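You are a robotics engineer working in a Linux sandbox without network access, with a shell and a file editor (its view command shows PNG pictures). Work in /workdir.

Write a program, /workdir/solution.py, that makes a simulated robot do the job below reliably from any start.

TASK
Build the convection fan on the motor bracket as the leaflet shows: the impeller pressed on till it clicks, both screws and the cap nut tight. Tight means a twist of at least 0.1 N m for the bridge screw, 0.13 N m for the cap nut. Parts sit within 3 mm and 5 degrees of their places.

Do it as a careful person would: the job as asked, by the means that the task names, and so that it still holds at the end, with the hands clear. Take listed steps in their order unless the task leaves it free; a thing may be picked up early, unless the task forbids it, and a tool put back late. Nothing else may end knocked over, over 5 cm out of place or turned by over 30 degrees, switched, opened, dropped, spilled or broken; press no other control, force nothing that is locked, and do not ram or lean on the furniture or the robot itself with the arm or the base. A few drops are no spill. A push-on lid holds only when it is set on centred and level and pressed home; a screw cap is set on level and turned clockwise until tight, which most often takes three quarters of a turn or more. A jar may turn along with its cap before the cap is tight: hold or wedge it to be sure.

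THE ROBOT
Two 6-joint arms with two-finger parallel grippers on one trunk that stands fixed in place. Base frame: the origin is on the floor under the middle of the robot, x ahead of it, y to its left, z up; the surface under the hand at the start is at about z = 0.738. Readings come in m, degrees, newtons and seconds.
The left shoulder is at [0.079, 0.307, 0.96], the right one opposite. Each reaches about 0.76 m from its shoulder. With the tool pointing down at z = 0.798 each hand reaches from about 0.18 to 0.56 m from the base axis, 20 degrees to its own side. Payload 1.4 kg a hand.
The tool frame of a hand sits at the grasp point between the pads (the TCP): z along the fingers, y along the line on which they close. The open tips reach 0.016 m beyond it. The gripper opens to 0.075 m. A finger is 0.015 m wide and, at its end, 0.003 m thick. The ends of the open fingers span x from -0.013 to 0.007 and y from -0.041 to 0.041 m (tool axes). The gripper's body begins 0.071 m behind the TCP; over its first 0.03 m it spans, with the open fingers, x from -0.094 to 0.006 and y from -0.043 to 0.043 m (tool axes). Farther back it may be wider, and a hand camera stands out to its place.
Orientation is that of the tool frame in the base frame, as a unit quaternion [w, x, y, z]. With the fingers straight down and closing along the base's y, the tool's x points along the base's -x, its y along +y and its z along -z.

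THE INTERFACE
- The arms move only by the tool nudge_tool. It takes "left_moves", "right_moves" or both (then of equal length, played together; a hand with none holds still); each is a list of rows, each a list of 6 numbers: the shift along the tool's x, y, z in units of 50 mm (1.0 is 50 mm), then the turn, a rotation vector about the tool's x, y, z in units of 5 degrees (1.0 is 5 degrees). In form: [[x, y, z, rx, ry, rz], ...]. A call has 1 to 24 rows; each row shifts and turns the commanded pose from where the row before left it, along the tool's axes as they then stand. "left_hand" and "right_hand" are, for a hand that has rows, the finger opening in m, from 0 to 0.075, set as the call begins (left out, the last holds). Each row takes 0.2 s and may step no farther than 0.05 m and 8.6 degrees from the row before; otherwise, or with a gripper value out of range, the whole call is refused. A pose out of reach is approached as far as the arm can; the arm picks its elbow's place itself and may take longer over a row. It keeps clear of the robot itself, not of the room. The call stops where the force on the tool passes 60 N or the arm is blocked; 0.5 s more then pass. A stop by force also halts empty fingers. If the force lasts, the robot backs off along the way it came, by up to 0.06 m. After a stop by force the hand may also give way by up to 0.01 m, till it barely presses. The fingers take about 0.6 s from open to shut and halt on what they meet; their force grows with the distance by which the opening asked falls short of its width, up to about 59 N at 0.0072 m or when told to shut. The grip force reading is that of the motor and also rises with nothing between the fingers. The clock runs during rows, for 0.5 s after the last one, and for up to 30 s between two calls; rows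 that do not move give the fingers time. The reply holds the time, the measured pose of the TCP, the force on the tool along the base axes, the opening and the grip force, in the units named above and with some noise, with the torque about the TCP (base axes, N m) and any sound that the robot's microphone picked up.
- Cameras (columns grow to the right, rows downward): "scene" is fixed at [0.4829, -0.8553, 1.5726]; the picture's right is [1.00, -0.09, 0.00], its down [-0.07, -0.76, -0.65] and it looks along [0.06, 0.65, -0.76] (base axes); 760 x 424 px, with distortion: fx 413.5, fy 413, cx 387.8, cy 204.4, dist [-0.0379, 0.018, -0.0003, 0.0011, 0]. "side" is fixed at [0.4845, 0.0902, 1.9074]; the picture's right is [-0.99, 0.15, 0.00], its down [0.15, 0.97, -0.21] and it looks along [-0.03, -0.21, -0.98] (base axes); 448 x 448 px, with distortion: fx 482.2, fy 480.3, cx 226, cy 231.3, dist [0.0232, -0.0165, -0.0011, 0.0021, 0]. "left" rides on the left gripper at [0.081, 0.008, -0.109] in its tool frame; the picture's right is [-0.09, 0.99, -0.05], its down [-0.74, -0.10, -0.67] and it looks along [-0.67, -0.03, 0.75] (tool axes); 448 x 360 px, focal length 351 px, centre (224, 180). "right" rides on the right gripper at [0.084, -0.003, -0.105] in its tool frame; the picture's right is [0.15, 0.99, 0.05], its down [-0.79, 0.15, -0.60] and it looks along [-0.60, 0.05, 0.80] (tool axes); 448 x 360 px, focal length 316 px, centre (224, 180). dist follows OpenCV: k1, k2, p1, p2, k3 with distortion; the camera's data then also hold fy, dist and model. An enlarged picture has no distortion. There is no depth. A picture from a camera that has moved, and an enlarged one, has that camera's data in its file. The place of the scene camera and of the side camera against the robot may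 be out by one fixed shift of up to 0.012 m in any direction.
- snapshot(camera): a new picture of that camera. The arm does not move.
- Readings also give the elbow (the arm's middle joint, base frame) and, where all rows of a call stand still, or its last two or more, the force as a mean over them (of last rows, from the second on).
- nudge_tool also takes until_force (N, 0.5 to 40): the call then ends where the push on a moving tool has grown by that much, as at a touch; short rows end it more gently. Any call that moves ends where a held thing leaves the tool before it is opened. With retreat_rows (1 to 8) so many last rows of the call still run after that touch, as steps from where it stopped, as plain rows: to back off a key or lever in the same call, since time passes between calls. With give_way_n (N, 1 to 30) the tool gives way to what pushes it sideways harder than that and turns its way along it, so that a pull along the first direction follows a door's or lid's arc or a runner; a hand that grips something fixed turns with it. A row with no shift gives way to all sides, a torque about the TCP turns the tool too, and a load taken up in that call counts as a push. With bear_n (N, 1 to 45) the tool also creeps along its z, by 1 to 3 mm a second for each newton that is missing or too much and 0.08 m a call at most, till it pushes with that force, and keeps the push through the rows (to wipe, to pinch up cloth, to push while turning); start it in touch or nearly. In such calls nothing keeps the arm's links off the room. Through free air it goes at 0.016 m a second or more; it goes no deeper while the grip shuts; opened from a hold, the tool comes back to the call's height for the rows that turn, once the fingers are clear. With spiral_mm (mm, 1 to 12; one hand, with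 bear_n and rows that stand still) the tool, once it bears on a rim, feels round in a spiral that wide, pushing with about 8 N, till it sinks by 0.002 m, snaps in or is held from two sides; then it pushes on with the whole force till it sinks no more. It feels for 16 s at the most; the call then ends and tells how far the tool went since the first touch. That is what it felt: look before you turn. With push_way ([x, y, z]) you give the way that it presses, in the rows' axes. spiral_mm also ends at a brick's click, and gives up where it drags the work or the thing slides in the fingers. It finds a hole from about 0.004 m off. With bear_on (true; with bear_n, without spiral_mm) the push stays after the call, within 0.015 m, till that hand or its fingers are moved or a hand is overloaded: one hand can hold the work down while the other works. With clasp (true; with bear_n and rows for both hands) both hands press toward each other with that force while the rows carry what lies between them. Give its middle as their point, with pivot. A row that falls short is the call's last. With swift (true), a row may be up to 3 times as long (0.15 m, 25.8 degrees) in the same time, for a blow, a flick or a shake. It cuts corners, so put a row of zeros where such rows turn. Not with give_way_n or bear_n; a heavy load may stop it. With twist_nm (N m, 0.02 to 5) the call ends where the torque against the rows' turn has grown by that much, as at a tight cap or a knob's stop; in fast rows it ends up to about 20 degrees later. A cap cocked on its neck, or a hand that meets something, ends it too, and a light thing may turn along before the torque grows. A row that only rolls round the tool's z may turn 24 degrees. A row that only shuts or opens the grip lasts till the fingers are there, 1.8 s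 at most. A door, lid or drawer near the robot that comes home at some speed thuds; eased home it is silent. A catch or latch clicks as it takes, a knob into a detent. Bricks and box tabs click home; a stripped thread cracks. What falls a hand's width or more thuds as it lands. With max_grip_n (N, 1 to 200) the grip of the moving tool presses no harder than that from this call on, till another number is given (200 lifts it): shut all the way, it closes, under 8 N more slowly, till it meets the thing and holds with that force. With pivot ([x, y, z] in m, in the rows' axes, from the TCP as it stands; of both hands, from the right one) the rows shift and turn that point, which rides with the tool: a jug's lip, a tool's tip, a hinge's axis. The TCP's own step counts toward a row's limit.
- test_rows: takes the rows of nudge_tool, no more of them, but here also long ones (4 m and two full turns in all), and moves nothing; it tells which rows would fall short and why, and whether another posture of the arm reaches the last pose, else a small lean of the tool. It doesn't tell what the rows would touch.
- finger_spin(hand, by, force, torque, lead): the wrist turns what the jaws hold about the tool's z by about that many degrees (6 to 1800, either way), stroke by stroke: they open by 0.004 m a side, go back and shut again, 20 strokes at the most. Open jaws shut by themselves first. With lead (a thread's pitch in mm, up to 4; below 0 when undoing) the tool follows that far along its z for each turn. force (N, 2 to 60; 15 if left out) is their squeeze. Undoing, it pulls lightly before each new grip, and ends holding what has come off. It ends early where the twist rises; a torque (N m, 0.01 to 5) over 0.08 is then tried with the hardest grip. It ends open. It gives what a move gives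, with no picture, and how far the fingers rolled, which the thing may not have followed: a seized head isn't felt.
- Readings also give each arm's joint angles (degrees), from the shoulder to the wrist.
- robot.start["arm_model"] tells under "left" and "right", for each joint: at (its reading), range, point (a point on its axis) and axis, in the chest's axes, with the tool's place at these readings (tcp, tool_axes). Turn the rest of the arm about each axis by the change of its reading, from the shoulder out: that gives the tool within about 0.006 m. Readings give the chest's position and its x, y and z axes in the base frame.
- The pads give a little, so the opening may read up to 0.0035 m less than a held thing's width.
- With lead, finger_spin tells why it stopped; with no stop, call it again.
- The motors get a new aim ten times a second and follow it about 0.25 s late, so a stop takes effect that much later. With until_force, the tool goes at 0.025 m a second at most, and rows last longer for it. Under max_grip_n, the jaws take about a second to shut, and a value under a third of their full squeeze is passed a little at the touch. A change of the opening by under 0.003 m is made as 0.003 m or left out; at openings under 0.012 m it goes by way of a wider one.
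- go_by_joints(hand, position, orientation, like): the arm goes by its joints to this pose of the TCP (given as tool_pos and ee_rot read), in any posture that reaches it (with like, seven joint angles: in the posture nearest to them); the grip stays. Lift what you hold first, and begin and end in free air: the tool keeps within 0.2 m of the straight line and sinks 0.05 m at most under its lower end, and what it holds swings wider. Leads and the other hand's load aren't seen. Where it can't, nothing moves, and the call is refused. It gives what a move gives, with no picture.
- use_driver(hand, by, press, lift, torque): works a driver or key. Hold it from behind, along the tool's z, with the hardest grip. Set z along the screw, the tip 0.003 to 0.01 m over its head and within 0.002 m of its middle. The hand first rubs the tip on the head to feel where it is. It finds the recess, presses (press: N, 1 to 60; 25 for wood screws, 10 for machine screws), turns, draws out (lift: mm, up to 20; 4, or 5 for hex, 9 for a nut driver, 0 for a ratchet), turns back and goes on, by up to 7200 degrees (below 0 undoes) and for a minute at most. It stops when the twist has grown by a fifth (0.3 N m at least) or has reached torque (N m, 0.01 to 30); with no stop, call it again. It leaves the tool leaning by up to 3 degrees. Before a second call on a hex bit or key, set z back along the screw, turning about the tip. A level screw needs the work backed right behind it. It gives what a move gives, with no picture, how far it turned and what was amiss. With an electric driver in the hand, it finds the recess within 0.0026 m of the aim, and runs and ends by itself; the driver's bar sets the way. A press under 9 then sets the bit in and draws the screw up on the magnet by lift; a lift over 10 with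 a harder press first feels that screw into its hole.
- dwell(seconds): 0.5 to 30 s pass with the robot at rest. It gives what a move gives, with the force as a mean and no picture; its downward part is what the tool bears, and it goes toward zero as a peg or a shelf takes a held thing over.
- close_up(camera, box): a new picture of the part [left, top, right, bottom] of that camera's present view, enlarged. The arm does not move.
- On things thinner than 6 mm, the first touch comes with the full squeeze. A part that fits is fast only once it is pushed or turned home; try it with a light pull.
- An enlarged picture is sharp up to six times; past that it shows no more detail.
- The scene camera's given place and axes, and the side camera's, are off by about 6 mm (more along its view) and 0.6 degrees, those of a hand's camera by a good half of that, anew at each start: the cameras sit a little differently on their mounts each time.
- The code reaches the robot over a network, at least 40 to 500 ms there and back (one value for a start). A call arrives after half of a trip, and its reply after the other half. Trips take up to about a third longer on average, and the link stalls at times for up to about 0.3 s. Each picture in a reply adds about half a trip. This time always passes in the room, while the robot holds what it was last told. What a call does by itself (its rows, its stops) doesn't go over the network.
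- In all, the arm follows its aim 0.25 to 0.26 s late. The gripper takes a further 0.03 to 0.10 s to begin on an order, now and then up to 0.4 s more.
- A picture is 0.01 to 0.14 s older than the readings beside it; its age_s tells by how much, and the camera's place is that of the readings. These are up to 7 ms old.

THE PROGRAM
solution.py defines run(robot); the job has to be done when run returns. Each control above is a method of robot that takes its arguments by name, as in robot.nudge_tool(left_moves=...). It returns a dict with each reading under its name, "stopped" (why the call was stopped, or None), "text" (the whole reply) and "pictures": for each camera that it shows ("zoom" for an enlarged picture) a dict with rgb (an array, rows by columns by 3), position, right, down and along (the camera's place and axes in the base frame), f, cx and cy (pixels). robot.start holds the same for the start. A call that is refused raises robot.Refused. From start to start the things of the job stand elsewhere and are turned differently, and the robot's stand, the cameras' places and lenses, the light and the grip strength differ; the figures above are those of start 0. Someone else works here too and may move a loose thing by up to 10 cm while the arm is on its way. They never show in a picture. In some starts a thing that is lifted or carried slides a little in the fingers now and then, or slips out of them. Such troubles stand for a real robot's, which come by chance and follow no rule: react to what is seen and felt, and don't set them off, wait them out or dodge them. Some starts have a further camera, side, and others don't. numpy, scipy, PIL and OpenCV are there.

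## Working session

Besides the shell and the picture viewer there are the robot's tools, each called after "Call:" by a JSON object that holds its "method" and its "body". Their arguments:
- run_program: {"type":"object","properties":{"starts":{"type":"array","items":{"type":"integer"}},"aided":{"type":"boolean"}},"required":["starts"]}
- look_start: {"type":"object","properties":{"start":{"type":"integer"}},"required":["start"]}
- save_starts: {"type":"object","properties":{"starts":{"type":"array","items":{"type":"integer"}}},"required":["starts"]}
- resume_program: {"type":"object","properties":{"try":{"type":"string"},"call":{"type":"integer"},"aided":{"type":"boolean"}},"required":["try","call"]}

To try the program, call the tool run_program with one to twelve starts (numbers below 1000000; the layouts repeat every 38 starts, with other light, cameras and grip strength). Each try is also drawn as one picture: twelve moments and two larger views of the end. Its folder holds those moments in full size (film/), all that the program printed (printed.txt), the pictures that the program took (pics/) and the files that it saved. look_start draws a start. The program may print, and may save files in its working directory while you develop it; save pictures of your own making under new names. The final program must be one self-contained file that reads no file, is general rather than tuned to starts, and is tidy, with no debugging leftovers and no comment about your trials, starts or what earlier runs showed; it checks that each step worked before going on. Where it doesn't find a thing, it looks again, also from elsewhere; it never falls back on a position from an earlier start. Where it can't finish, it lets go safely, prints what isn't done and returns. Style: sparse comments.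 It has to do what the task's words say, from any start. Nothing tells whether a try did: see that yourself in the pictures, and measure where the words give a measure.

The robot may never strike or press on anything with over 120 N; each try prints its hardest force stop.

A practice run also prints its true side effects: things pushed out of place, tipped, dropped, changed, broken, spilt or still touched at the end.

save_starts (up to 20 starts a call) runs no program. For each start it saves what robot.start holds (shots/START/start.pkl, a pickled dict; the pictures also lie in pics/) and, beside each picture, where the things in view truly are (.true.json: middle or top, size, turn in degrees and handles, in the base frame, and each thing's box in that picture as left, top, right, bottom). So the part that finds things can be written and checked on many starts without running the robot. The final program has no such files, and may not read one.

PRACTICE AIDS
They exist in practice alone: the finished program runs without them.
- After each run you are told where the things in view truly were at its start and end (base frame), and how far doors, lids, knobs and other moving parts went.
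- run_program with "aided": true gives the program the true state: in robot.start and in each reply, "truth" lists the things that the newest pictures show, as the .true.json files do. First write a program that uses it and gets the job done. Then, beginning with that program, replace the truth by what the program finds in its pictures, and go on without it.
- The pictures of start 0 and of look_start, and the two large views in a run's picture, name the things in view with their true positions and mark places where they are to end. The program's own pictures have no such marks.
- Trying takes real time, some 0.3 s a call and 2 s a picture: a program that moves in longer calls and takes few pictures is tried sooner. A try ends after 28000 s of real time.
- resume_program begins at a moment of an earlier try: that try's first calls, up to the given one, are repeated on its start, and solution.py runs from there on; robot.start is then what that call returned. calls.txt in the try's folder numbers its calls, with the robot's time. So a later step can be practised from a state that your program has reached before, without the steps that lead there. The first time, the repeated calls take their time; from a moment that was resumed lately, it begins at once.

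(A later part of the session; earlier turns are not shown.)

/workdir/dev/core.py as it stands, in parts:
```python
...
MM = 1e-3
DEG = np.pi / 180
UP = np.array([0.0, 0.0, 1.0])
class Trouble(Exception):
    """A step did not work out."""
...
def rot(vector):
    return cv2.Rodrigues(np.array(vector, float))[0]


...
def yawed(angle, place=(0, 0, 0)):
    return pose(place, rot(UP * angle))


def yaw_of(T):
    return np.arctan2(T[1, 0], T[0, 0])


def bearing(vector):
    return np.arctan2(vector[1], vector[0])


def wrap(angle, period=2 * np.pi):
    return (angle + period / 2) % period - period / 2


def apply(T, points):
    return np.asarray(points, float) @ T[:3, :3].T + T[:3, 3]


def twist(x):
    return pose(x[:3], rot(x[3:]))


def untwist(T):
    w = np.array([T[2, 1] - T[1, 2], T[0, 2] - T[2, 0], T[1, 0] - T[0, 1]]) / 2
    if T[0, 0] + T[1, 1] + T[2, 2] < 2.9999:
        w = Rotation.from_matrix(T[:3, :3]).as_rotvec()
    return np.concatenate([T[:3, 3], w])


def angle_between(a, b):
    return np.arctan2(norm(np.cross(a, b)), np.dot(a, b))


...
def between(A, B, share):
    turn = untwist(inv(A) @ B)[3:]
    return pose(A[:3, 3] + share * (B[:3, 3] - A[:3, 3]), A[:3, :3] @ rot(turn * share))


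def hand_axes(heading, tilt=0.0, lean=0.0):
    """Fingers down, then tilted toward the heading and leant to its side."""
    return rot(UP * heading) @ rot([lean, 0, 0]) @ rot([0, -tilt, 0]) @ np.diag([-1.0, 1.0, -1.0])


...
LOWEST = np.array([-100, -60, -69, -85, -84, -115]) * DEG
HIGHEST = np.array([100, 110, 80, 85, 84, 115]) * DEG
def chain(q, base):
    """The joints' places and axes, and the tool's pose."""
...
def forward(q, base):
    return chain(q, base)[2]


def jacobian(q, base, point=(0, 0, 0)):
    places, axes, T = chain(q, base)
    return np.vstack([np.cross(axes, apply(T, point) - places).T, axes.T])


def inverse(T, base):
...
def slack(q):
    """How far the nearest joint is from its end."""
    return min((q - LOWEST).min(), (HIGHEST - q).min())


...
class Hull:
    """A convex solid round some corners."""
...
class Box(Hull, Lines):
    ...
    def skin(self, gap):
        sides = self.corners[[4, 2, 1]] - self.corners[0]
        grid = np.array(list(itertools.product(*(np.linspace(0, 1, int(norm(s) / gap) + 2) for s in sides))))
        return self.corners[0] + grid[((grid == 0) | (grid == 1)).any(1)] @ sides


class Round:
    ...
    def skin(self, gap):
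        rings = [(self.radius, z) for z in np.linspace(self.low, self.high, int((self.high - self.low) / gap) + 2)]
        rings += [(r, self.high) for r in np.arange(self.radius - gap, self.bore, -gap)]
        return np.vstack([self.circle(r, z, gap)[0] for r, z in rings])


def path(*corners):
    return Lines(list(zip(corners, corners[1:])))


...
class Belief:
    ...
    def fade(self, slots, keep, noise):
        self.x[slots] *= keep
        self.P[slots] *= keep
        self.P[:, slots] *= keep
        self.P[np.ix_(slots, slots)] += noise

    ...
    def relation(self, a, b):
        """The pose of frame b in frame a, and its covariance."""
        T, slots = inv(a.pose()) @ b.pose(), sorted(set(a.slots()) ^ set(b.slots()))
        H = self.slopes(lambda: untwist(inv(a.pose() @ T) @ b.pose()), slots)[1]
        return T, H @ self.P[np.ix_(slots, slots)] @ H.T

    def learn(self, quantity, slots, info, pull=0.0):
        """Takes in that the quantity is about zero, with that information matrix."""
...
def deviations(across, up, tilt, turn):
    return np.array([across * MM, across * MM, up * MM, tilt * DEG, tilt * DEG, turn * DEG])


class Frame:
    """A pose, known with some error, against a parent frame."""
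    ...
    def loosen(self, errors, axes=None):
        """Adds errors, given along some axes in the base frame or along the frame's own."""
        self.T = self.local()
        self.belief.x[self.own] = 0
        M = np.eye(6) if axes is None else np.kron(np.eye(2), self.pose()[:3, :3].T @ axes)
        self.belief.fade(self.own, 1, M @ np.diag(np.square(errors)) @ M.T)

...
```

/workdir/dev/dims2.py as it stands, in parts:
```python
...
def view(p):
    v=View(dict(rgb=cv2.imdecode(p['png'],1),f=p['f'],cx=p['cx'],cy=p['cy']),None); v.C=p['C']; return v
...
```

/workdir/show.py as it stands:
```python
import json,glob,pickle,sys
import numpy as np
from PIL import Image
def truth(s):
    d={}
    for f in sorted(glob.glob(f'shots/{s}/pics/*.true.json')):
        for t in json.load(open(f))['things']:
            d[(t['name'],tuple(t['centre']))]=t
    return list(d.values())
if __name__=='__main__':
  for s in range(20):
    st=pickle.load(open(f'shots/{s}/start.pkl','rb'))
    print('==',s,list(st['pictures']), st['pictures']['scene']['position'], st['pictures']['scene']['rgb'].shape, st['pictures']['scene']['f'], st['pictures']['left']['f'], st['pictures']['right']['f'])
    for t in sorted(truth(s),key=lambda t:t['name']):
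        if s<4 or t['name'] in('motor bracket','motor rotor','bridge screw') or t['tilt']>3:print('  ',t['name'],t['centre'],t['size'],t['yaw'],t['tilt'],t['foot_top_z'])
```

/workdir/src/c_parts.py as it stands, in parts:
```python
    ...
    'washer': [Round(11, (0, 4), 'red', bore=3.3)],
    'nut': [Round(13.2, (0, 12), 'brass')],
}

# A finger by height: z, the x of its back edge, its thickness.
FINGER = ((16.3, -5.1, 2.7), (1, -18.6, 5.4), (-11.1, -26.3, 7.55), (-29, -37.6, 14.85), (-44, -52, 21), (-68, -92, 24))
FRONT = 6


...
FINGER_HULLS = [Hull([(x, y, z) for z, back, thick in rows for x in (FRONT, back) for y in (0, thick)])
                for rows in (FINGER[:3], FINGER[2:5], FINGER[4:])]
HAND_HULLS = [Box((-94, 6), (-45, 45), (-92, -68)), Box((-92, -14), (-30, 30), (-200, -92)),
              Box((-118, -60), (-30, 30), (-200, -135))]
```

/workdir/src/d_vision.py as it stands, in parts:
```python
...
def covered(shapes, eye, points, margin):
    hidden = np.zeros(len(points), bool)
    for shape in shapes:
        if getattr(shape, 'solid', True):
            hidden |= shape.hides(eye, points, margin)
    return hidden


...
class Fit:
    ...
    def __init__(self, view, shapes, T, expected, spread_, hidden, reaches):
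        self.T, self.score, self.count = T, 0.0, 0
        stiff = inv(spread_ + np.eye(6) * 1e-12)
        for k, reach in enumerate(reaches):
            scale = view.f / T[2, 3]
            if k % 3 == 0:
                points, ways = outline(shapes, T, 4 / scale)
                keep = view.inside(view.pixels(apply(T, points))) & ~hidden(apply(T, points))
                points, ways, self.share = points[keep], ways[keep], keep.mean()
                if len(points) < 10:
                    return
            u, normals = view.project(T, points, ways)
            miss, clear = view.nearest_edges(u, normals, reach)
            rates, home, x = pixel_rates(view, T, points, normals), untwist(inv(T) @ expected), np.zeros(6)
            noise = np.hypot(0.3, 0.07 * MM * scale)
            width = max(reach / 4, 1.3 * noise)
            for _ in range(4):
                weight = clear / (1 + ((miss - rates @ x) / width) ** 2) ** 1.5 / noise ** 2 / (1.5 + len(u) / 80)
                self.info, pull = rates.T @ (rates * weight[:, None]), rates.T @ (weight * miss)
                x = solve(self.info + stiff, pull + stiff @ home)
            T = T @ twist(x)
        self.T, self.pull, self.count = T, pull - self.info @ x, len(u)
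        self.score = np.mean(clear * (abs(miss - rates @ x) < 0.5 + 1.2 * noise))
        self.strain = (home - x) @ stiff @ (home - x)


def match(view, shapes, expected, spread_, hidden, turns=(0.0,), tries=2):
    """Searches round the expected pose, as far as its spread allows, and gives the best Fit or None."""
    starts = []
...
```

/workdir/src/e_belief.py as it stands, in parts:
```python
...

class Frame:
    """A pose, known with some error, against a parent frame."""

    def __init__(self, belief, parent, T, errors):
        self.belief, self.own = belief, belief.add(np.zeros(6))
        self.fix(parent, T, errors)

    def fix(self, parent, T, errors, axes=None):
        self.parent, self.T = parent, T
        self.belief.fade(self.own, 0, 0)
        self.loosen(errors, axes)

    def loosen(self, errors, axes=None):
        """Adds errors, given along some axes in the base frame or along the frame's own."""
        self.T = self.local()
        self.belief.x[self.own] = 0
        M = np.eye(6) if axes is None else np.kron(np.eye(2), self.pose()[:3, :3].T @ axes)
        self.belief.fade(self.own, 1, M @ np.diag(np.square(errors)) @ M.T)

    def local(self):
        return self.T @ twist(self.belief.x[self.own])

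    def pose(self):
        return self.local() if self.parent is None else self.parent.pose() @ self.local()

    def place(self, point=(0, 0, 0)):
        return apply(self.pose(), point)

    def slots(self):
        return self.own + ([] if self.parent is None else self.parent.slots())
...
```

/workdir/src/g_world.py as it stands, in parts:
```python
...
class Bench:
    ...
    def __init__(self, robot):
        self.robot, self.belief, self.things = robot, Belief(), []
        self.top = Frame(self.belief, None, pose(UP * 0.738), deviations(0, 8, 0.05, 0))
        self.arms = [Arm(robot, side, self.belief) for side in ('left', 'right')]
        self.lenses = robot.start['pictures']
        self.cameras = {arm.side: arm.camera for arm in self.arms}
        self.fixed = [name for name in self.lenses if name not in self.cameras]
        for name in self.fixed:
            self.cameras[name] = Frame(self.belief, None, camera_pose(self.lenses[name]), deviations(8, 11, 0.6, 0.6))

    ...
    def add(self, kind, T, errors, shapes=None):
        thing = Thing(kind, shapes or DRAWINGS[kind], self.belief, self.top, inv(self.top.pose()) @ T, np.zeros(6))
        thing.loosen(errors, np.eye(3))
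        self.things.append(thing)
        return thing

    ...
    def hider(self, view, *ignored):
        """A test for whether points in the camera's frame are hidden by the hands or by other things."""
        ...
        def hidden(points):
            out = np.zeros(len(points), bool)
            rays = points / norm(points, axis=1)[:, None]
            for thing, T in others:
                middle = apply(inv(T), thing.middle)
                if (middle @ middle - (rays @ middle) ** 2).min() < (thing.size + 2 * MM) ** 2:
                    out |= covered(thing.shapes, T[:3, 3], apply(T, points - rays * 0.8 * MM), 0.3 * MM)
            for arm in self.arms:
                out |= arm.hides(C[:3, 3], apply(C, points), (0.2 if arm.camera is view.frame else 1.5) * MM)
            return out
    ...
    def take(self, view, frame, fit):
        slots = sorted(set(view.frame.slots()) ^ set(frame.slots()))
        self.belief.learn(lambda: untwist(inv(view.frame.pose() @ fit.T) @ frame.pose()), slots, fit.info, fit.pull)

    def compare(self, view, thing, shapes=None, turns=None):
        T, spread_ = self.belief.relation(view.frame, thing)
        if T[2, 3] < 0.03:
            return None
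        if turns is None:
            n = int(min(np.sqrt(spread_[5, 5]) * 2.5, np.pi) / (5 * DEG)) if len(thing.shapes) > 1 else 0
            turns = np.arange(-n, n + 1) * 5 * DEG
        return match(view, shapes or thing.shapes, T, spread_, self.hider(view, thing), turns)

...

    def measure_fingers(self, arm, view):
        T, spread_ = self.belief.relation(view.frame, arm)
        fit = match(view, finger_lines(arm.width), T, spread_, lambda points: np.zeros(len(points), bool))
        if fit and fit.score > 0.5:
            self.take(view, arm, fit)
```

```bash
cd /workdir && cat > src/f_arm.py <<'E'
# ---------------------------------------------------------------- arms

STILL = [0.0] * 6
ROW = np.repeat([0.05, 5 * DEG], 3)
WOBBLE = deviations(0.7, 0.7, 0.15, 0.15)
SAG = np.array([0, 0.4, 0.1, 1.3, 1.4, 0]) * DEG
LASH = np.array([0.13, 0.06, 0.02, 0.04, 0.1, 0.06]) * DEG
STIFFNESS = np.array([80, 80, 80, 10, 10, 10])
FRICTION = np.array([0.42, 0, 0, 0.72, 0.72, 0.72]) * DEG
LOADED_FRICTION = np.array([0, 1.1, 1.0, 1.2, 1.2, 0]) * DEG
UNEVEN = np.array([0.06, 0.13, 0.18, 0.14, 0.08, 0.08, 0.04, 0.08, 0.1, 0.1, 0.06, 0.06]) * DEG


def camera_pose(picture):
    U, _, V = np.linalg.svd(np.array([picture['right'], picture['down'], picture['along']], float).T)
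    return pose(picture['position'], U @ V)


class Drag(Belief):
    """Learns how far the command has to run ahead of each joint, against friction and the weight in the hand."""

    def __init__(self):
        super().__init__()
        self.lasting, self.local, self.weight = self.add(UNEVEN + 0.03 * DEG), self.add(UNEVEN), self.add([0])

    def lead(self, load, lever, way):
        bias, band = (self.x[self.lasting] + self.x[self.local]).reshape(2, 6)
        return bias + way * (band + FRICTION + LOADED_FRICTION * abs(load)) + self.x[self.weight] * lever / STIFFNESS

    def carry(self, weight):
        self.fade(self.weight, 0, (0.3 * weight) ** 2)
        self.x[self.weight] = weight


class Arm:
    """Moves one arm by its joints, makes up for their friction and tells where the tool truly is."""

    def __init__(self, robot, side, belief):
        self.robot, self.side, self.belief, self.drag = robot, side, belief, Drag()
        self.mirror = 1 if side == 'right' else -1
        model = robot.start['arm_model'][side]
        self.base = np.array(model['point'][0]) * [1, 1, 0] + robot.start['chest position']
        self.q, self.play, self.held = self.angles(model['at']), np.zeros(6), None
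        self.offset = belief.add(np.array([0.5, 0.7, 0.6, 3, 2.5, 2.5]) * DEG)
        self.sag = belief.add(np.array([0, 0.3, 0.4, 0.5, 0.8, 0.1]) * DEG)
        self.stand = belief.add(deviations(14, 12, 0.8, 0.1))
        self.wobble = belief.add(WOBBLE)
        trimmed = pose(self.base + [0.35, 0, -0.08], hand_axes(0))
        self.settle(inverse(trimmed, self.base))
        belief.learn(lambda: (self.pose() - trimmed)[:3, 3], self.slots(), np.eye(3) / (2.5 * MM) ** 2)
        self.read(robot.start)
        self.aim, self.heard = forward(self.q, self.base), ''
        tool = pose(robot.start[side + '_tool_pos'], (np.array(model['tool_axes']) @ robot.start['chest axes']).T)
        self.mount = twist(untwist(inv(tool) @ camera_pose(robot.start['pictures'][side])))
        self.camera = Frame(belief, self, self.mount, deviations(2.5, 3, 0.4, 0.4))
        eye = self.mount[:3, 3] / MM
        cube = apply(pose(eye, self.mount[:3, :3]), list(itertools.product((-12, 12), (-12, 12), (-24, 0))))
        boom = [(x, eye[1] + y, eye[2] + z) for x in (-20, eye[0]) for y in (-8, 8) for z in (-16, -3)]
        self.hulls = HAND_HULLS + [Hull(cube), Hull(boom)]
        self.corners = np.vstack([hull.corners for hull in self.hulls])

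    def angles(self, j):
        return np.array([self.mirror * j[0], j[1], j[3] - 90, j[4], self.mirror * (j[5] - 90), self.mirror * j[6]]) * DEG

    def read(self, reply):
        self.reply = reply
        q = self.angles(reply[self.side + '_joint angles'])
        T = forward(q, self.base)
        R = Rotation.from_quat(np.roll(reply[self.side + '_ee_rot'], -1)).as_matrix()
        miss = untwist(pose(reply[self.side + '_tool_pos'] - T[:3, 3], R @ T[:3, :3].T))
        weight = np.array([17, 17, 17, 1, 1, 1])
        J = jacobian(q, self.base) * weight[:, None]
        self.settle(q + solve(J.T @ J + np.eye(6), J.T @ (miss * weight)))
        self.width = reply[self.side + '_grip_width']

    def settle(self, q):
        step, self.q = q - self.q, q
        self.play = np.clip(self.play + np.where(abs(step) > 0.1 * DEG, step / (0.1 * DEG), 0), -1, 1)
        self.load = self.loads(q)[0]
        keep = np.exp(-abs(step).max() / (40 * DEG))
        self.belief.fade(self.wobble, keep, np.diag(WOBBLE ** 2) * (1 - keep ** 2))
        self.drag.fade(self.drag.local, keep, np.diag(UNEVEN ** 2) * (1 - keep ** 2))

    def loads(self, q):
        """How heavily gravity loads each joint, and the joints' levers to the fingertips."""
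        places, axes, T = chain(q, self.base)
        arms = apply(T, [(-0.04, 0, -0.12), (0, 0, 0.012)])[:, None] - places
        hand, tips = axes[:, 0] * arms[..., 1] - axes[:, 1] * arms[..., 0]
        return -(hand + tips * self.drag.x[self.drag.weight] / 16) / 0.3, tips

    def error(self, load):
        return self.belief.x[self.offset] + (self.belief.x[self.sag] + SAG) * load

    def root(self):
        x = self.belief.x[self.stand]
        return pose(self.base + x[:3], rot(x[3:]))

    def pose(self, q=None):
        q = self.q + self.error(self.load) - LASH * self.play if q is None else q + self.error(self.loads(q)[0])
        return self.root() @ forward(q, np.zeros(3)) @ twist(self.belief.x[self.wobble])

    def slots(self):
        return self.offset + self.sag + self.stand + self.wobble

    def joints(self, T):
        """The joint readings at which the tool is truly at T."""
        q = inverse(inv(self.root()) @ T @ twist(-self.belief.x[self.wobble]), np.zeros(3))
        return q - self.error(self.loads(q - self.belief.x[self.offset])[0])

    def command(self, q, way=0, push=0):
        """The joint command under which joints that move this way arrive at q, with that push downward."""
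        load, lever = self.loads(q)
        lead = self.drag.lead(load, lever, way) - push * lever / STIFFNESS
        return np.clip(q + lead, LOWEST - 2 * DEG, HIGHEST + 2 * DEG)

    def rows_to(self, q):
        start, goal = self.aim, forward(q, self.base)
        x = untwist(inv(start) @ goal)
        rows, n = [], int(max(norm(x[:3]) / 0.048, norm(x[3:]) / (8.3 * DEG))) + 1
        for k in range(n):
            row = untwist(inv(self.aim) @ between(start, goal, (k + 1) / n))
            self.aim = self.aim @ twist(row)
            rows.append((row / ROW).tolist())
        return rows

    def send(self, rows, opening=None, **options):
        if opening is not None:
            options[self.side + '_hand'] = float(np.clip(opening, 0, 0.075))
        for k in range(0, len(rows), 24):
            reply = self.robot.nudge_tool(**{self.side + '_moves': rows[k:k + 24]}, **options)
            options.pop(self.side + '_hand', None)
            self.read(reply)
            self.heard += ' '.join(line for line in reply['text'].split('\n') if 'sound' in line)
            if reply['stopped'] or 'out of reach' in reply['text']:
                self.relax()
                raise Trouble(f'the {self.side} arm was stopped: {reply["stopped"] or "out of reach"}')

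    def follow(self, route, opening=None, rest=1, free=True, push=0, **options):
        """Goes through a list of joint readings, a row or more for each."""
        rows, last, way, run = [], self.q, np.zeros(6), np.zeros(6)
        for k, q in enumerate(route):
            ahead = route[min(k + 1, len(route) - 1)] - last
            turned = np.where(abs(ahead) > 0.04 * DEG, np.sign(ahead), way)
            run = np.where(turned == way, run, 0) + abs(q - last)
            way = turned
            if k == 0:
                rows += self.rows_to(self.command(last, 0.8 * way))
            rows += self.rows_to(self.command(q, way, push))
            last = q
        self.send(rows + [STILL] * rest, opening, **options)
        if free and rest:
            lead, loads = self.command(last, way, push) - self.q, self.loads(last)
            self.drag.learn(lambda: self.drag.lead(*loads, way) - lead, list(range(len(self.drag.x))),
                            np.diag((run > 0.7 * DEG) / (0.14 * DEG) ** 2))

    def line(self, start, goal, step=0.02):
        x = untwist(inv(start) @ goal)
        n = int(max(norm(x[:3]) / step, norm(x[3:]) / (6 * DEG))) + 1
        return [self.joints(between(start, goal, (k + 1) / n)) for k in range(n)]

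    def go(self, goal, step=0.01, **options):
        route = self.line(self.pose(), goal, step)
        if min(map(slack, route)) < min(slack(self.q), 0) - 1.5 * DEG:
            raise Trouble(f'the {self.side} arm cannot reach that far')
        self.follow(route, **options)

    def relax(self):
        """Takes all strain off the joints where they stand, and makes the commanded pose known again."""
        self.aim = forward(self.command(self.q), self.base)
        turn = np.roll(Rotation.from_matrix(self.aim[:3, :3]).as_quat(), 1)
        try:
            self.read(self.robot.go_by_joints(hand=self.side, position=self.aim[:3, 3].tolist(),
                                              orientation=turn.tolist()))
        except self.robot.Refused:
            self.aim = forward(self.q, self.base)

    def grip(self, opening, force=200, wait=3):
        self.send([STILL] * wait, opening, max_grip_n=force)

    def balls(self, q):
        """Centres and radii of balls round the arm's links, and then round the hand."""
        places, _, T = chain(q, self.base)
        links = [places[k] + share * (places[k + 1] - places[k]) for k in (1, 2) for share in (0.25, 0.5, 0.75, 1)]
        hand = apply(T, [(-0.045, 0, -0.1), self.mount[:3, 3], (-0.02, 0, -0.025)])
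        return np.vstack([links, places[4], hand]), np.array([55, 55, 55, 60, 60, 55, 50, 50, 50, 70, 35, 55]) * MM

    def distance(self, points, width):
        """How far points in the tool's frame are from the fingers, and from the rest of the hand."""
        folded = points.copy()
        folded[:, 1] = abs(points[:, 1]) - width / 2
        return (np.min([hull.distance(folded) for hull in FINGER_HULLS], 0),
                np.min([hull.distance(points) for hull in self.hulls], 0))

    def hides(self, eye, points, own):
        hidden = np.zeros(len(points), bool)
        if not own:
            rays = points - eye
            for centre, radius in list(zip(*self.balls(self.q)))[:-3]:
                share = (rays @ (centre - eye) / (rays ** 2).sum(1)).clip(0, 1)
                hidden |= norm(eye + share[:, None] * rays - centre, axis=1) < radius
        T = inv(self.pose())
        eye, points = apply(T, eye), apply(T, points)
        hidden |= covered(HAND_HULLS if own else self.hulls, eye, points, 3 * MM)
        shift = np.array([0, self.width / 2, 0])
        for flip in ([1, 1, 1], [1, -1, 1]):
            hidden |= covered(FINGER_HULLS, eye * flip - shift, points * flip - shift, (0.2 if own else 1.5) * MM)
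        return hidden


E
python3 - <<'E'
s=open('/workdir/src/g_world.py').read()
s=s.replace("(0.2 if arm.camera is view.frame else 1.5) * MM)","arm.camera is view.frame)")
a=s.index("    def compare("); b=s.index("    def measure_fingers")
s=s[:a]+'''    def compare(self, view, thing, errors=np.zeros(6), axes=np.eye(3)):
        """The best Fit of a thing that may have shifted by these errors along these axes."""
        T, spread_ = self.belief.relation(view.frame, thing)
        if T[2, 3] < 0.03:
            return None
        M = np.kron(np.eye(2), thing.pose()[:3, :3].T @ axes)
        spread_ = spread_ + M @ np.diag(errors ** 2) @ M.T
        period = SYMMETRY.get(thing.kind, 0)
        n = int(min(np.sqrt(spread_[5, 5]) * 2.5, period / 2) / (5 * DEG))
        return match(view, thing.shapes, T, spread_, self.hider(view, thing), np.arange(-n, n + 1) * 5 * DEG)

    def measure(self, view, thing, errors=None, axes=np.eye(3), least=0.45):
        """Looks for a thing at its expected place, or shifted by errors, and learns from it. Tells if it is there."""
        if view is None:
            return False
        fit = self.compare(view, thing)
        if errors is not None and (fit is None or fit.score < 0.8 or fit.strain > 20):
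            shifted = self.compare(view, thing, errors, axes)
            if shifted and shifted.good(least) and not (fit and fit.good(shifted.score - 0.07) and fit.strain < 25):
                thing.loosen(errors, axes)
                fit = shifted
        if fit and fit.good(least):
            self.take(view, thing, fit)
            return True
        return False

'''+s[b:]
s=s.replace("        self.fixed = [","        self.clutter = np.zeros((0, 3))\n        self.fixed = [")
open('/workdir/src/g_world.py','w').write(s)
s=open('/workdir/src/d_vision.py').read()
s=s.replace("""(home - x) @ stiff @ (home - x)
""","""(home - x) @ stiff @ (home - x)

    def good(self, least):
        return self.score > least and self.strain < 40 and self.count > 24
""")
open('/workdir/src/d_vision.py','w').write(s)
s=open('/workdir/src/c_parts.py').read()
s=s.replace("""'brass')],
}
""","""'brass')],
    'rest': [Box((-19.3, 19.3), (-19.3, 19.3), (0, 4), 'wood'), Box((-19.3, 19.3), (-5.8, 5.8), (4, 12), 'wood')],
}
SYMMETRY = {'bracket': 360 * DEG, 'stator': 360 * DEG, 'bridge': 180 * DEG, 'rest': 180 * DEG, 'disc': 60 * DEG,
            'impeller': 45 * DEG}
WEIGHTS = {'bracket': 6.0, 'stator': 4.0, 'rotor': 1.3, 'impeller': 1.0, 'bridge': 0.4, 'nut': 0.3}
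""")
open('/workdir/src/c_parts.py','w').write(s)
E
grep -h -i -E "sound|heard|click|thud" runs/*/log.txt | head; python3 - <<'E'
import sys; sys.path.insert(0,'/workdir')
from show import *
for s in range(20):
    T=truth(s); g=lambda n:[t for t in T if t['name']==n]
    f=lambda n:' '.join('(%.2f %.2f %d)'%(*t['centre'][:2],t['yaw']) for t in g(n))
    print(s,'minx %.2f'%min(t['centre'][0] for t in T),'B',f('motor bracket'),'R',f('motor rotor'),'S',f('motor stator'),'I',f('fan impeller'),'W',f('fiber washer'),'sc',f('bridge screw'))
E
```

```text
0 minx 0.38 B (0.55 -0.13 -72) R (0.64 -0.10 -1) S (0.52 0.01 -168) I (0.61 -0.51 -79) W (0.42 0.09 72) sc (0.38 0.21 58) (0.44 0.13 173)
1 minx 0.26 B (0.44 -0.19 14) R (0.40 0.12 -72) S (0.46 -0.03 -132) I (0.47 -0.42 -4) W (0.27 -0.32 -87) sc (0.41 0.18 18) (0.36 0.16 124)
2 minx 0.31 B (0.49 -0.18 -100) R (0.59 -0.10 76) S (0.52 0.03 47) I (0.49 -0.57 93) W (0.57 -0.38 30) sc (0.41 0.01 177) (0.63 0.21 18)
3 minx 0.25 B (0.49 -0.16 21) R (0.56 -0.34 142) S (0.46 0.01 174) I (0.47 -0.49 -53) W (0.50 -0.31 84) sc (0.30 -0.11 -9) (0.52 0.12 119)
4 minx 0.30 B (0.55 -0.09 -33) R (0.53 0.18 103) S (0.43 0.33 -15) I (0.52 -0.38 141) W (0.56 -0.24 44) sc (0.41 0.18 128) (0.62 0.05 33)
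5 minx 0.32 B (0.52 -0.02 173) R (0.32 0.03 -81) S (0.45 0.41 -13) I (0.55 -0.33 155) W (0.37 -0.33 -105) sc (0.47 0.13 74) (0.51 0.29 56)
6 minx 0.36 B (0.56 -0.23 -114) R (0.41 -0.28 22) S (0.47 0.02 2) I (0.50 -0.48 -32) W (0.47 0.13 -120) sc 
7 minx 0.37 B (0.65 -0.10 68) R (0.73 0.12 14) S (0.51 0.14 86) I (0.55 -0.40 116) W (0.56 -0.03 107) sc (0.48 0.27 -88) (0.68 0.27 112)
8 minx 0.34 B (0.55 0.09 169) R (0.37 0.17 -105) S (0.43 0.47 13) I (0.68 -0.30 95) W (0.48 0.23 -50) sc (0.34 0.24 -171) (0.53 0.23 75)
9 minx 0.33 B (0.60 -0.03 77) R (0.48 0.41 152) S (0.52 0.21 172) I (0.46 -0.38 154) W (0.33 -0.35 -65) sc (0.42 0.34 171) (0.48 0.25 -23)
10 minx 0.35 B (0.54 0.04 97) R (0.40 0.24 -16) S (0.65 0.05 -93) I (0.67 -0.32 -59) W (0.63 -0.07 93) sc (0.43 0.29 42) (0.35 0.05 -104)
11 minx 0.21 B (0.41 0.08 3) R (0.43 0.34 -44) S (0.21 0.38 -55) I (0.62 -0.22 -76) W (0.28 0.21 96) sc (0.40 0.40 -9) (0.26 0.26 -37)
12 minx 0.28 B (0.48 -0.07 -96) R (0.34 -0.03 -131) S (0.51 0.08 -91) I (0.46 -0.41 148) W (0.63 -0.23 125) sc (0.59 0.10 -142) (0.64 -0.01 -78)
13 minx 0.26 B (0.49 -0.02 -92) R (0.59 -0.05 51) S (0.31 0.08 168) I (0.67 -0.29 150) W (0.62 -0.14 -42) sc (0.31 0.18 52) (0.44 0.18 -56)
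14 minx 0.29 B (0.44 -0.01 179) R (0.58 0.09 68) S (0.43 0.17 32) I (0.43 -0.36 -36) W (0.48 -0.17 -105) sc (0.42 0.32 -32) (0.30 0.33 -111)
15 minx 0.26 B (0.35 -0.11 178) R (0.55 -0.17 16) S (0.41 0.01 -174) I (0.47 -0.40 -159) W (0.34 -0.25 82) sc (0.46 -0.14 -6) (0.51 0.14 141)
16 minx 0.34 B (0.56 0.03 -77) R (0.41 0.08 -33) S (0.51 0.19 -53) I (0.52 -0.29 -146) W (0.58 -0.13 -116) sc (0.38 0.07 -107) (0.40 0.34 -139)
17 minx 0.32 B (0.54 -0.09 -91) R (0.52 -0.21 22) S (0.47 0.16 -76) I (0.49 -0.43 -7) W (0.39 -0.01 -101) sc (0.56 0.07 -36) (0.64 0.10 49)
18 minx 0.29 B (0.48 -0.20 -112) R (0.65 -0.18 54) S (0.61 0.21 161) I (0.51 -0.56 53) W (0.45 -0.43 -97) sc (0.52 -0.08 -16) (0.43 -0.04 97)
19 minx 0.24 B (0.46 0.01 -12) R (0.31 0.19 17) S (0.42 0.20 -177) I (0.49 -0.33 67) W (0.55 0.11 112) sc (0.42 0.24 -58) (0.27 0.28 114)
```

```bash
cd /workdir && python3 - <<'E'
s=open('src/e_belief.py').read()
a=s.index("class Frame:"); b=s.index("    def local(self)")
s=s[:a]+'''class Frame:
    """A pose, known with some error, against a parent frame."""

    def __init__(self, belief, parent, T, errors):
        self.belief, self.parent, self.T, self.own = belief, parent, T, belief.add(errors)

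    def fix(self, parent, T):
        self.parent, self.T = parent, inv(parent.pose()) @ T
        self.belief.fade(self.own, 0, 0)

    def doubt(self, errors, axes=np.eye(3), pivot=np.zeros(3)):
        """The covariance of errors along axes of the base frame and about a point of this one."""
        M = np.kron(np.eye(2), self.pose()[:3, :3].T @ axes)
        M[:3, 3:] = np.cross(pivot, M[3:, 3:].T).T
        return M @ np.diag(np.square(errors)) @ M.T

    def loosen(self, doubt):
        self.T = self.local()
        self.belief.x[self.own] = 0
        self.belief.fade(self.own, 1, doubt)

'''+s[b:]
open('src/e_belief.py','w').write(s)
s=open('src/g_world.py').read()
s=s.replace("thing.loosen(errors, np.eye(3))","thing.loosen(thing.doubt(errors, pivot=thing.middle * [1, 1, thing.kind == 'screw']))")
a=s.index("    def compare("); b=s.index("    def measure_fingers")
s=s[:a]+'''    def compare(self, view, thing, doubt=0):
        T, spread_ = self.belief.relation(view.frame, thing)
        if T[2, 3] < 0.03:
            return None
        spread_ = spread_ + doubt
        n = int(min(np.sqrt(spread_[5, 5]) * 2.5, SYMMETRY.get(thing.kind, 0) / 2) / (5 * DEG))
        return match(view, thing.shapes, T, spread_, self.hider(view, thing), np.arange(-n, n + 1) * 5 * DEG)

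    def measure(self, view, thing, doubt=None, least=0.45):
        """Looks for a thing at its expected place, or shifted as by doubt, and learns from it. Tells if it is there."""
        if view is None:
            return False
        fit = self.compare(view, thing)
        if doubt is not None and (fit is None or fit.score < 0.8 or fit.strain > 20):
            shifted = self.compare(view, thing, doubt)
            if shifted and shifted.good(least) and not (fit and fit.good(shifted.score - 0.07) and fit.strain < 25):
                thing.loosen(doubt)
                fit = shifted
        if fit and fit.good(least):
            self.take(view, thing, fit)
            return True
        return False

'''+s[b:]
open('src/g_world.py','w').write(s)
s=open('src/f_arm.py').read()
s=s.replace("""            turned = np.where(abs(ahead) > 0.04 * DEG, np.sign(ahead), way)
""","""            ahead = np.where(abs(ahead) > 0.1 * DEG, ahead, route[-1] - last)
            turned = np.where(abs(ahead) > 0.04 * DEG, np.sign(ahead), way)
""").replace("np.diag((run > 0.7 * DEG) /","np.diag((run > (0.7 if len(route) > 1 else 0.04) * DEG) /").replace("wait=3","wait=2")
open('src/f_arm.py','w').write(s)
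s=open('src/c_parts.py').read()
s=s.replace("""
# A finger by""","""
# Where a part may be gripped: x and z of the point between the pads, the width, the floor under the tips, a cost.
GRIPS = {'bracket': [(0, 13, 22, 7, 0), (26, 40, 9, 7, 1), (-26, 40, 9, 7, 1)],
         'rotor': [(0, 53, 8, 0, 0), (0, 85, 6, 0, 1), (0, 25, 30, 0, 2)],
         'stator': [(16, 13, 54, 0, 0)], 'bridge': [(0, 5, 22, 0, 0), (14, 5, 22, 0, 0.5), (-14, 5, 22, 0, 0.5)],
         'long spacer': [(0, 11, 16, 0, 0)], 'short spacer': [(0, 7, 16, 0, 0)], 'bush': [(0, 6, 16, 0, 0)],
         'collar': [(0, 7, 16, 0, 0)], 'screw': [(0, 13.8, 11, -1.3, 0)], 'disc': [(0, 7, 52, 0.5, 0)],
         'impeller': [(0, 9, 24, 2, 0)], 'washer': [(0, 2, 22, -3, 0), (0, 2, 22, -1.5, 1)], 'nut': [(0, 7, 26.5, 0, 0)]}

# A finger by""")
open('src/c_parts.py','w').write(s)
E
cat > src/h_space.py <<'E'
# ---------------------------------------------------------------- free space

FAR = 0.025


def body_distance(points, base):
    shelf = np.maximum(points[:, 0] - 0.18, points[:, 2] - 0.86)
    return np.minimum(shelf, norm(points[:, :2] - base[:2], axis=1) - 0.09)


def awkwardness(q):
    room = slack(q) / DEG
    return np.inf if room < 3 else 0.15 * max(0, 9 - room) + 0.15 * q[5] ** 2 + 0.8 * q[4] ** 2


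def tightness(room, wanted=6 * MM):
    return np.inf if room < 1.2 * MM else 6 * max(0, 1 - room / wanted) ** 2


class Space:
    """What an arm has to keep clear of."""

    def __init__(self, bench, arm, without=(), extra=()):
        self.arm, self.level = arm, bench.level()
        things = [thing for thing in bench.things if thing not in without and thing is not arm.held]
        self.points = np.vstack([bench.clutter, *extra] + [apply(thing.pose(), thing.skin) for thing in things])
        self.tree = cKDTree(self.points)

    def near(self, T, floor=-np.inf):
        """The points near the hand and above a floor, in the tool's frame."""
        p = apply(inv(T), self.points)
        return p[(abs(p - (0, 0, -0.09)) < (0.145, 0.09, 0.135)).all(1) & (self.points[:, 2] > floor)]

    def hand_room(self, T, width, floor=-np.inf):
        corners = apply(T, self.arm.corners)
        return np.concatenate([*self.arm.distance(self.near(T, floor), width), corners[:, 2] - self.level - 3 * MM,
                               body_distance(corners, self.arm.base), [FAR]]).min()

    def link_room(self, q):
        centres, radii = self.arm.balls(q)
        return (np.minimum(self.tree.query(centres, distance_upper_bound=0.1)[0], centres[:, 2] - self.level) - radii)[:-3].min()

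    def room(self, q, width):
        T = self.arm.pose(q)
        tips = apply(T, [(0, width / 2, 0.016), (0, -width / 2, 0.016)])
        room = min(self.hand_room(T, width), self.link_room(q), tips[:, 2].min() - self.level)
        if self.arm.held:
            load = apply(T @ self.arm.held.local(), self.arm.held.skin[::1 + len(self.arm.held.skin) // 250])
            room = min(room, self.tree.query(load, distance_upper_bound=FAR)[0].min(),
                       load[:, 2].min() - self.level, body_distance(load, self.arm.base).min())
        return room

    def raised(self, q, height):
        T = forward(q, self.arm.base)
        if height <= T[2, 3]:
            return q
        T[2, 3] = height
        return np.clip(inverse(T, self.arm.base), LOWEST + 3 * DEG, HIGHEST - 3 * DEG)

    def detours(self, start, goal):
        yield []
        low = min(forward(q, self.arm.base)[2, 3] for q in (start, goal))
        for rise in (0.03, 0.06, 0.09, 0.12, 0.15, 0.19, 0.24):
            yield [self.raised(start, low + rise), self.raised(goal, low + rise)]
        for height, rise in itertools.product((0.2, 0.28), (0.05, 0.12, 0.2)):
            hub = inverse(pose([0.3, 0, self.level + height], hand_axes(0, 15 * DEG)), self.arm.base * UP)
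            hubs = [np.concatenate([q[:1], hub[1:5], q[5:] / 2]) for q in (start, goal)]
            yield [self.raised(start, low + rise), *hubs, self.raised(goal, low + rise)]

    def steps(self, stops):
        route = []
        for a, b in zip(stops, stops[1:]):
            x = untwist(inv(forward(a, self.arm.base)) @ forward(b, self.arm.base))
            n = int(np.ceil(max(norm(x[:3]) / 0.028, norm(x[3:]) / (7 * DEG), abs(b - a).max() / (8 * DEG)) - 1e-6))
            route += [a + (b - a) * (k + 1) / n for k in range(n)]
        before = ([stops[0]] * 2 + route)[-2]
        return route[:-1] + [before + (stops[-1] - before) * share for share in (0.6, 0.9, 1)]

    def route(self, goal, width):
        """Joint readings that lead to the goal by the lowest way that has room."""
        ends = [(self.arm.pose(q)[:3, 3], self.room(q, width)) for q in (self.arm.q, goal)]
        least = min(4 * MM, min(room for _, room in ends) - 2 * MM)
        best, best_lack = None, np.inf
        for detour in self.detours(self.arm.q, goal):
            route, lack = self.steps([self.arm.q, *detour, goal]), 0
            for q in route:
                place, room = self.arm.pose(q)[:3, 3], self.room(q, width)
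                wanted = min(0.02, *(end_room - 2 * MM + 0.2 * norm(place - end) for end, end_room in ends))
                lack = max(lack, wanted - room) if room > least else np.inf
                if lack >= best_lack - MM:
                    break
            else:
                best, best_lack = route, lack
            if best_lack < MM:
                break
        if best is None:
            raise Trouble(f'the {self.arm.side} arm finds no free way')
        return best


E
cat > src/i_plan.py <<'E'
# ---------------------------------------------------------------- planning

PAD = np.array([0, 0, 10.5 * MM])
TILTS = np.array([-32, -25, -18, -9, 0, 8, 16, 24, 32, 39, 45, 50]) * DEG
TURNS = np.arange(24) * 15 * DEG
RELEASE = 7 * MM


def upright(T):
    return T[2, 2] > 0.9


def closing_ways(kind, T):
    """The bearings along which the jaws can close on a part."""
    if kind in ('stator', 'bridge'):
        return bearing(T[:3, 1]) + TURNS[::12] if abs(T[2, 1]) < 0.3 else []
    if abs(T[2, 2]) < 0.9:
        return bearing(T[:3, 2]) + TURNS[6::12]
    return yaw_of(T) + (TURNS[::4] if kind == 'disc' else TURNS)


class Hold:
    """One way for an arm to take a thing that stands at T."""

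    def __init__(self, space, thing, T, grip, way, tilt):
        x, z, width, floor, cost = grip
        self.space, self.arm, self.thing, self.tilt, self.width = space, space.arm, thing, tilt, width * MM
        self.spot = np.array([x, 0, z]) * MM
        pad = apply(T, self.spot)
        depth = 5.8 * MM * (np.cos(tilt) + abs(np.sin(tilt)))
        pad[2] = max(pad[2], (T[2, 3] if upright(T) else space.level) + (floor + 2.5) * MM + depth)
        self.floor = pad[2] - depth - 0.8 * MM
        self.tool = pose(pad, hand_axes(way - np.pi / 2, tilt)) @ pose(-PAD)
        self.grip = inv(T) @ self.tool
        self.key = (self.arm.side, grip, tilt, np.sign(self.grip[1, 1]) * (SYMMETRY.get(thing.kind, 0) > 3),
                    round(self.grip[2, 2], 2), round(way - yaw_of(T), 2) * (thing.kind == 'bracket'))
        self.cost = cost + 0.5 * (tilt / (45 * DEG)) ** 2
        self.checked, self.opening, self.back = False, None, None

    def check(self):
        """Adds what reach and room cost, and settles the opening and the way in."""
        if not self.checked:
            self.checked = True
            q = self.arm.joints(self.tool)
            self.cost += awkwardness(q)
            if self.cost < np.inf:
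                self.cost += tightness(min(self.room(), self.space.link_room(q)))
        return self.cost

    def room(self):
        own = apply(inv(self.grip), self.thing.skin)
        wide = own[(abs(own[:, 1]) > self.width / 2 + 0.7 * MM) & (apply(self.tool, own)[:, 2] > self.floor)]
        room = min(self.space.hand_room(self.tool, self.width, self.floor), self.arm.distance(own, 0)[1].min() + 2 * MM)
        if room < MM:
            return room
        points = np.vstack([wide, self.space.near(self.tool, self.floor)])
        gaps = np.array([2.5, 4, 6, 9]) * MM
        rooms = np.minimum.accumulate([self.arm.distance(points, self.width + 2 * gap)[0].min(initial=FAR) for gap in gaps])
        best = np.minimum(rooms, gaps).argmax()
        self.opening = self.width + 2 * gaps[best]
        ways = []
        for back in (-self.tool[:3, 2], (UP - self.tool[:3, 2]) / 2, UP):
            if slack(self.arm.joints(pose(back * 0.045) @ self.tool)) > DEG:
                ways.append((min(self.space.hand_room(pose(back * d) @ self.tool, self.opening, self.floor)
                                 for d in (0.008, 0.018, 0.03, 0.045)), back))
                if ways[-1][0] > min(rooms[best], 6 * MM):
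                    break
        way_room, self.back = max(ways, key=lambda way: way[0], default=(0, None))
        return min(room, rooms[best], gaps[best] + MM, way_room)


class Target:
    """Poses at any of which a thing is to end, coming down from `rise` above; it may be let go `short` of them."""

    def __init__(self, poses, rise, tilt_cost, short=0.0):
        self.poses, self.rise, self.tilt_cost, self.short, self.costs = poses, rise, tilt_cost, short, {}

    def best(self, space, grip, width):
        """The cost, the pose and the height of release that suit a thing held in this way."""
        tilt = angle_between((self.poses[0] @ grip)[:3, 2], -UP)
        best, options = (np.inf, None, 0), []
        for T in self.poses if self.tilt_cost(tilt) < np.inf else []:
            cost = awkwardness(space.arm.joints(pose(UP * self.rise) @ T @ grip))
            if cost < np.inf:
                options.append(((cost + awkwardness(space.arm.joints(T @ grip))) / 2 + self.tilt_cost(tilt), T))
        for cost, T in sorted(options, key=lambda option: option[0]):
            room = space.link_room(space.arm.joints(T @ grip))
            heights = [*np.arange(self.rise, self.short, -0.015), *np.linspace(self.short, 0, int(self.short / 0.003) + 1)]
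            for height in heights:
                tool = pose(UP * height) @ T @ grip
                if cost + tightness(room, 4 * MM) >= best[0]:
                    break
                floor = apply(tool, [(-0.005, 0, 0.0163), (0.006, 0, 0.0163)])[:, 2].min() + MM
                room = min(room, space.hand_room(tool, width, floor), space.hand_room(tool, width + RELEASE, floor))
                total = cost + tightness(room, 4 * MM) + 100 * height
                if height <= self.short and total < best[0]:
                    best = total, T, height
        return best

    def cost(self, hold, space):
        if hold.key not in self.costs:
            self.costs[hold.key] = self.best(space, hold.grip, hold.width)[0]
        return self.costs[hold.key]


class Plan:
    """Works out how to take one thing and where to put it."""

    def __init__(self, bench, thing, without=(), extra=()):
        self.bench, self.thing = bench, thing
        self.spaces = {arm: Space(bench, arm, (thing, *without), extra) for arm in bench.arms}

    def holds(self, T):
        holds = []
        for arm, space in self.spaces.items():
            reach = norm((T[:3, 3] - arm.base)[:2])
            for way, tilt in itertools.product(closing_ways(self.thing.kind, T), TILTS):
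                roll = wrap(way - np.pi / 2 - bearing(T[:3, 3] - arm.base))
                if abs(roll) < 125 * DEG and reach < 0.57 + 0.3 * np.sin(tilt) * np.cos(roll) - 0.04 * np.cos(roll):
                    for grip in GRIPS[self.thing.kind]:
                        holds.append(Hold(space, self.thing, T, grip, way, tilt))
                        holds[-1].cost += 0.1 * roll ** 2
        return sorted(holds, key=lambda hold: hold.cost)

    def direct(self, T, target=None, limit=np.inf):
        """The cheapest hold that takes the thing from T to the target, with its cost."""
        best = None
        onward = [(hold, target.cost(hold, hold.space) if target else 0) for hold in self.holds(T)]
        for hold, cost in sorted(onward, key=lambda pair: pair[0].cost + pair[1]):
            if hold.cost + cost + 0.15 >= limit:
                break
            if hold.check() + cost < limit:
                best, limit = hold, hold.cost + cost
        return (limit, best) if best else (np.inf, None)

    def resting(self):
        """The attitudes in which the thing may be laid down, the best first."""
        if self.thing.kind == 'screw':
            return [LYING_SCREW]
        return [np.eye(4)]

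    def spots(self, builder, keep_clear):
        """Free places on the bench, the handiest first, each with a cost."""
        space, level = self.spaces[builder], self.bench.level()
        grid = np.array(list(itertools.product(np.arange(0.26, 0.68, 0.01), np.arange(-0.6, 0.6, 0.01))))
        radius = norm(apply(self.resting()[0], self.thing.skin - self.thing.middle)[:, :2], axis=1).max()
        room = cKDTree(np.vstack([space.points, *keep_clear])[:, :2]).query(grid)[0] - radius
        edge = self.bench.inland(grid) - radius
        cost = (15 * np.maximum(abs(norm(grid - builder.base[:2], axis=1) - 0.37) - 0.05, 0)
                + 50 * np.maximum(0.04 - room, 0) + 30 * np.maximum(0.03 - edge, 0)
                + 2 * norm(grid - self.thing.place()[:2], axis=1))
        cost[(room < 0.008) | (edge < 0.003)] = np.inf
        while cost.min() < np.inf:
            k = cost.argmin()
            yield cost[k], np.append(grid[k], level)
            cost[norm(grid - grid[k], axis=1) < 0.035] = np.inf

    def halfway(self, holds, target, builder, keep_clear=()):
        """The cheapest hold and resting pose from which the thing gets on to the target, with the whole cost."""
        best, tried = (np.inf, None, None), 0
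        for spot_cost, spot in itertools.islice(self.spots(builder, keep_clear), 150):
            if tried >= 8 or spot_cost + holds[0].cost > best[0]:
                break
            attitude = self.resting()[0]
            poses = [yawed(turn, spot) @ pose(-apply(attitude, self.thing.middle) * [1, 1, 0]) @ attitude for turn in TURNS]
            alike = SYMMETRY.get(self.thing.kind, 0) < 3 and upright(attitude)
            reached = False
            for group in [poses] if alike else [[T] for T in poses[::2]]:
                down = Target(group, 0.03, lambda tilt: 0)
                cost, hold = min(((hold.cost + down.cost(hold, hold.space) + spot_cost, hold) for hold in holds),
                                 key=lambda pair: pair[0])
                reached |= cost < np.inf
                if cost < best[0]:
                    T = down.best(hold.space, hold.grip, hold.width)[1]
                    if T is not None:
                        cost += min(self.direct(T, target, best[0] - cost)[0], 12 + 3 * spot_cost)
                        if cost < best[0]:
                            best = cost, hold, T
            tried += reached
        return best

    def some_holds(self):
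        """A few good and unlike holds for the thing as it stands."""
        chosen = []
        for hold in sorted(self.holds(self.thing.pose()), key=Hold.check):
            like = [other for other in chosen if other.arm is hold.arm]
            if hold.cost < np.inf and len(like) < 5 and all(
                    norm(untwist(inv(other.tool) @ hold.tool)[3:]) > 22 * DEG for other in like):
                chosen.append(hold)
        return chosen


E
python3 - <<'E'
s=open('/workdir/src/c_parts.py').read()
s=s.replace("WEIGHTS =","LYING_SCREW = pose([0, 0, 2.45 * MM], rot([0, 76 * DEG, 0]))\nWEIGHTS =")
open('/workdir/src/c_parts.py','w').write(s)
E
```

```text
(no output)
```

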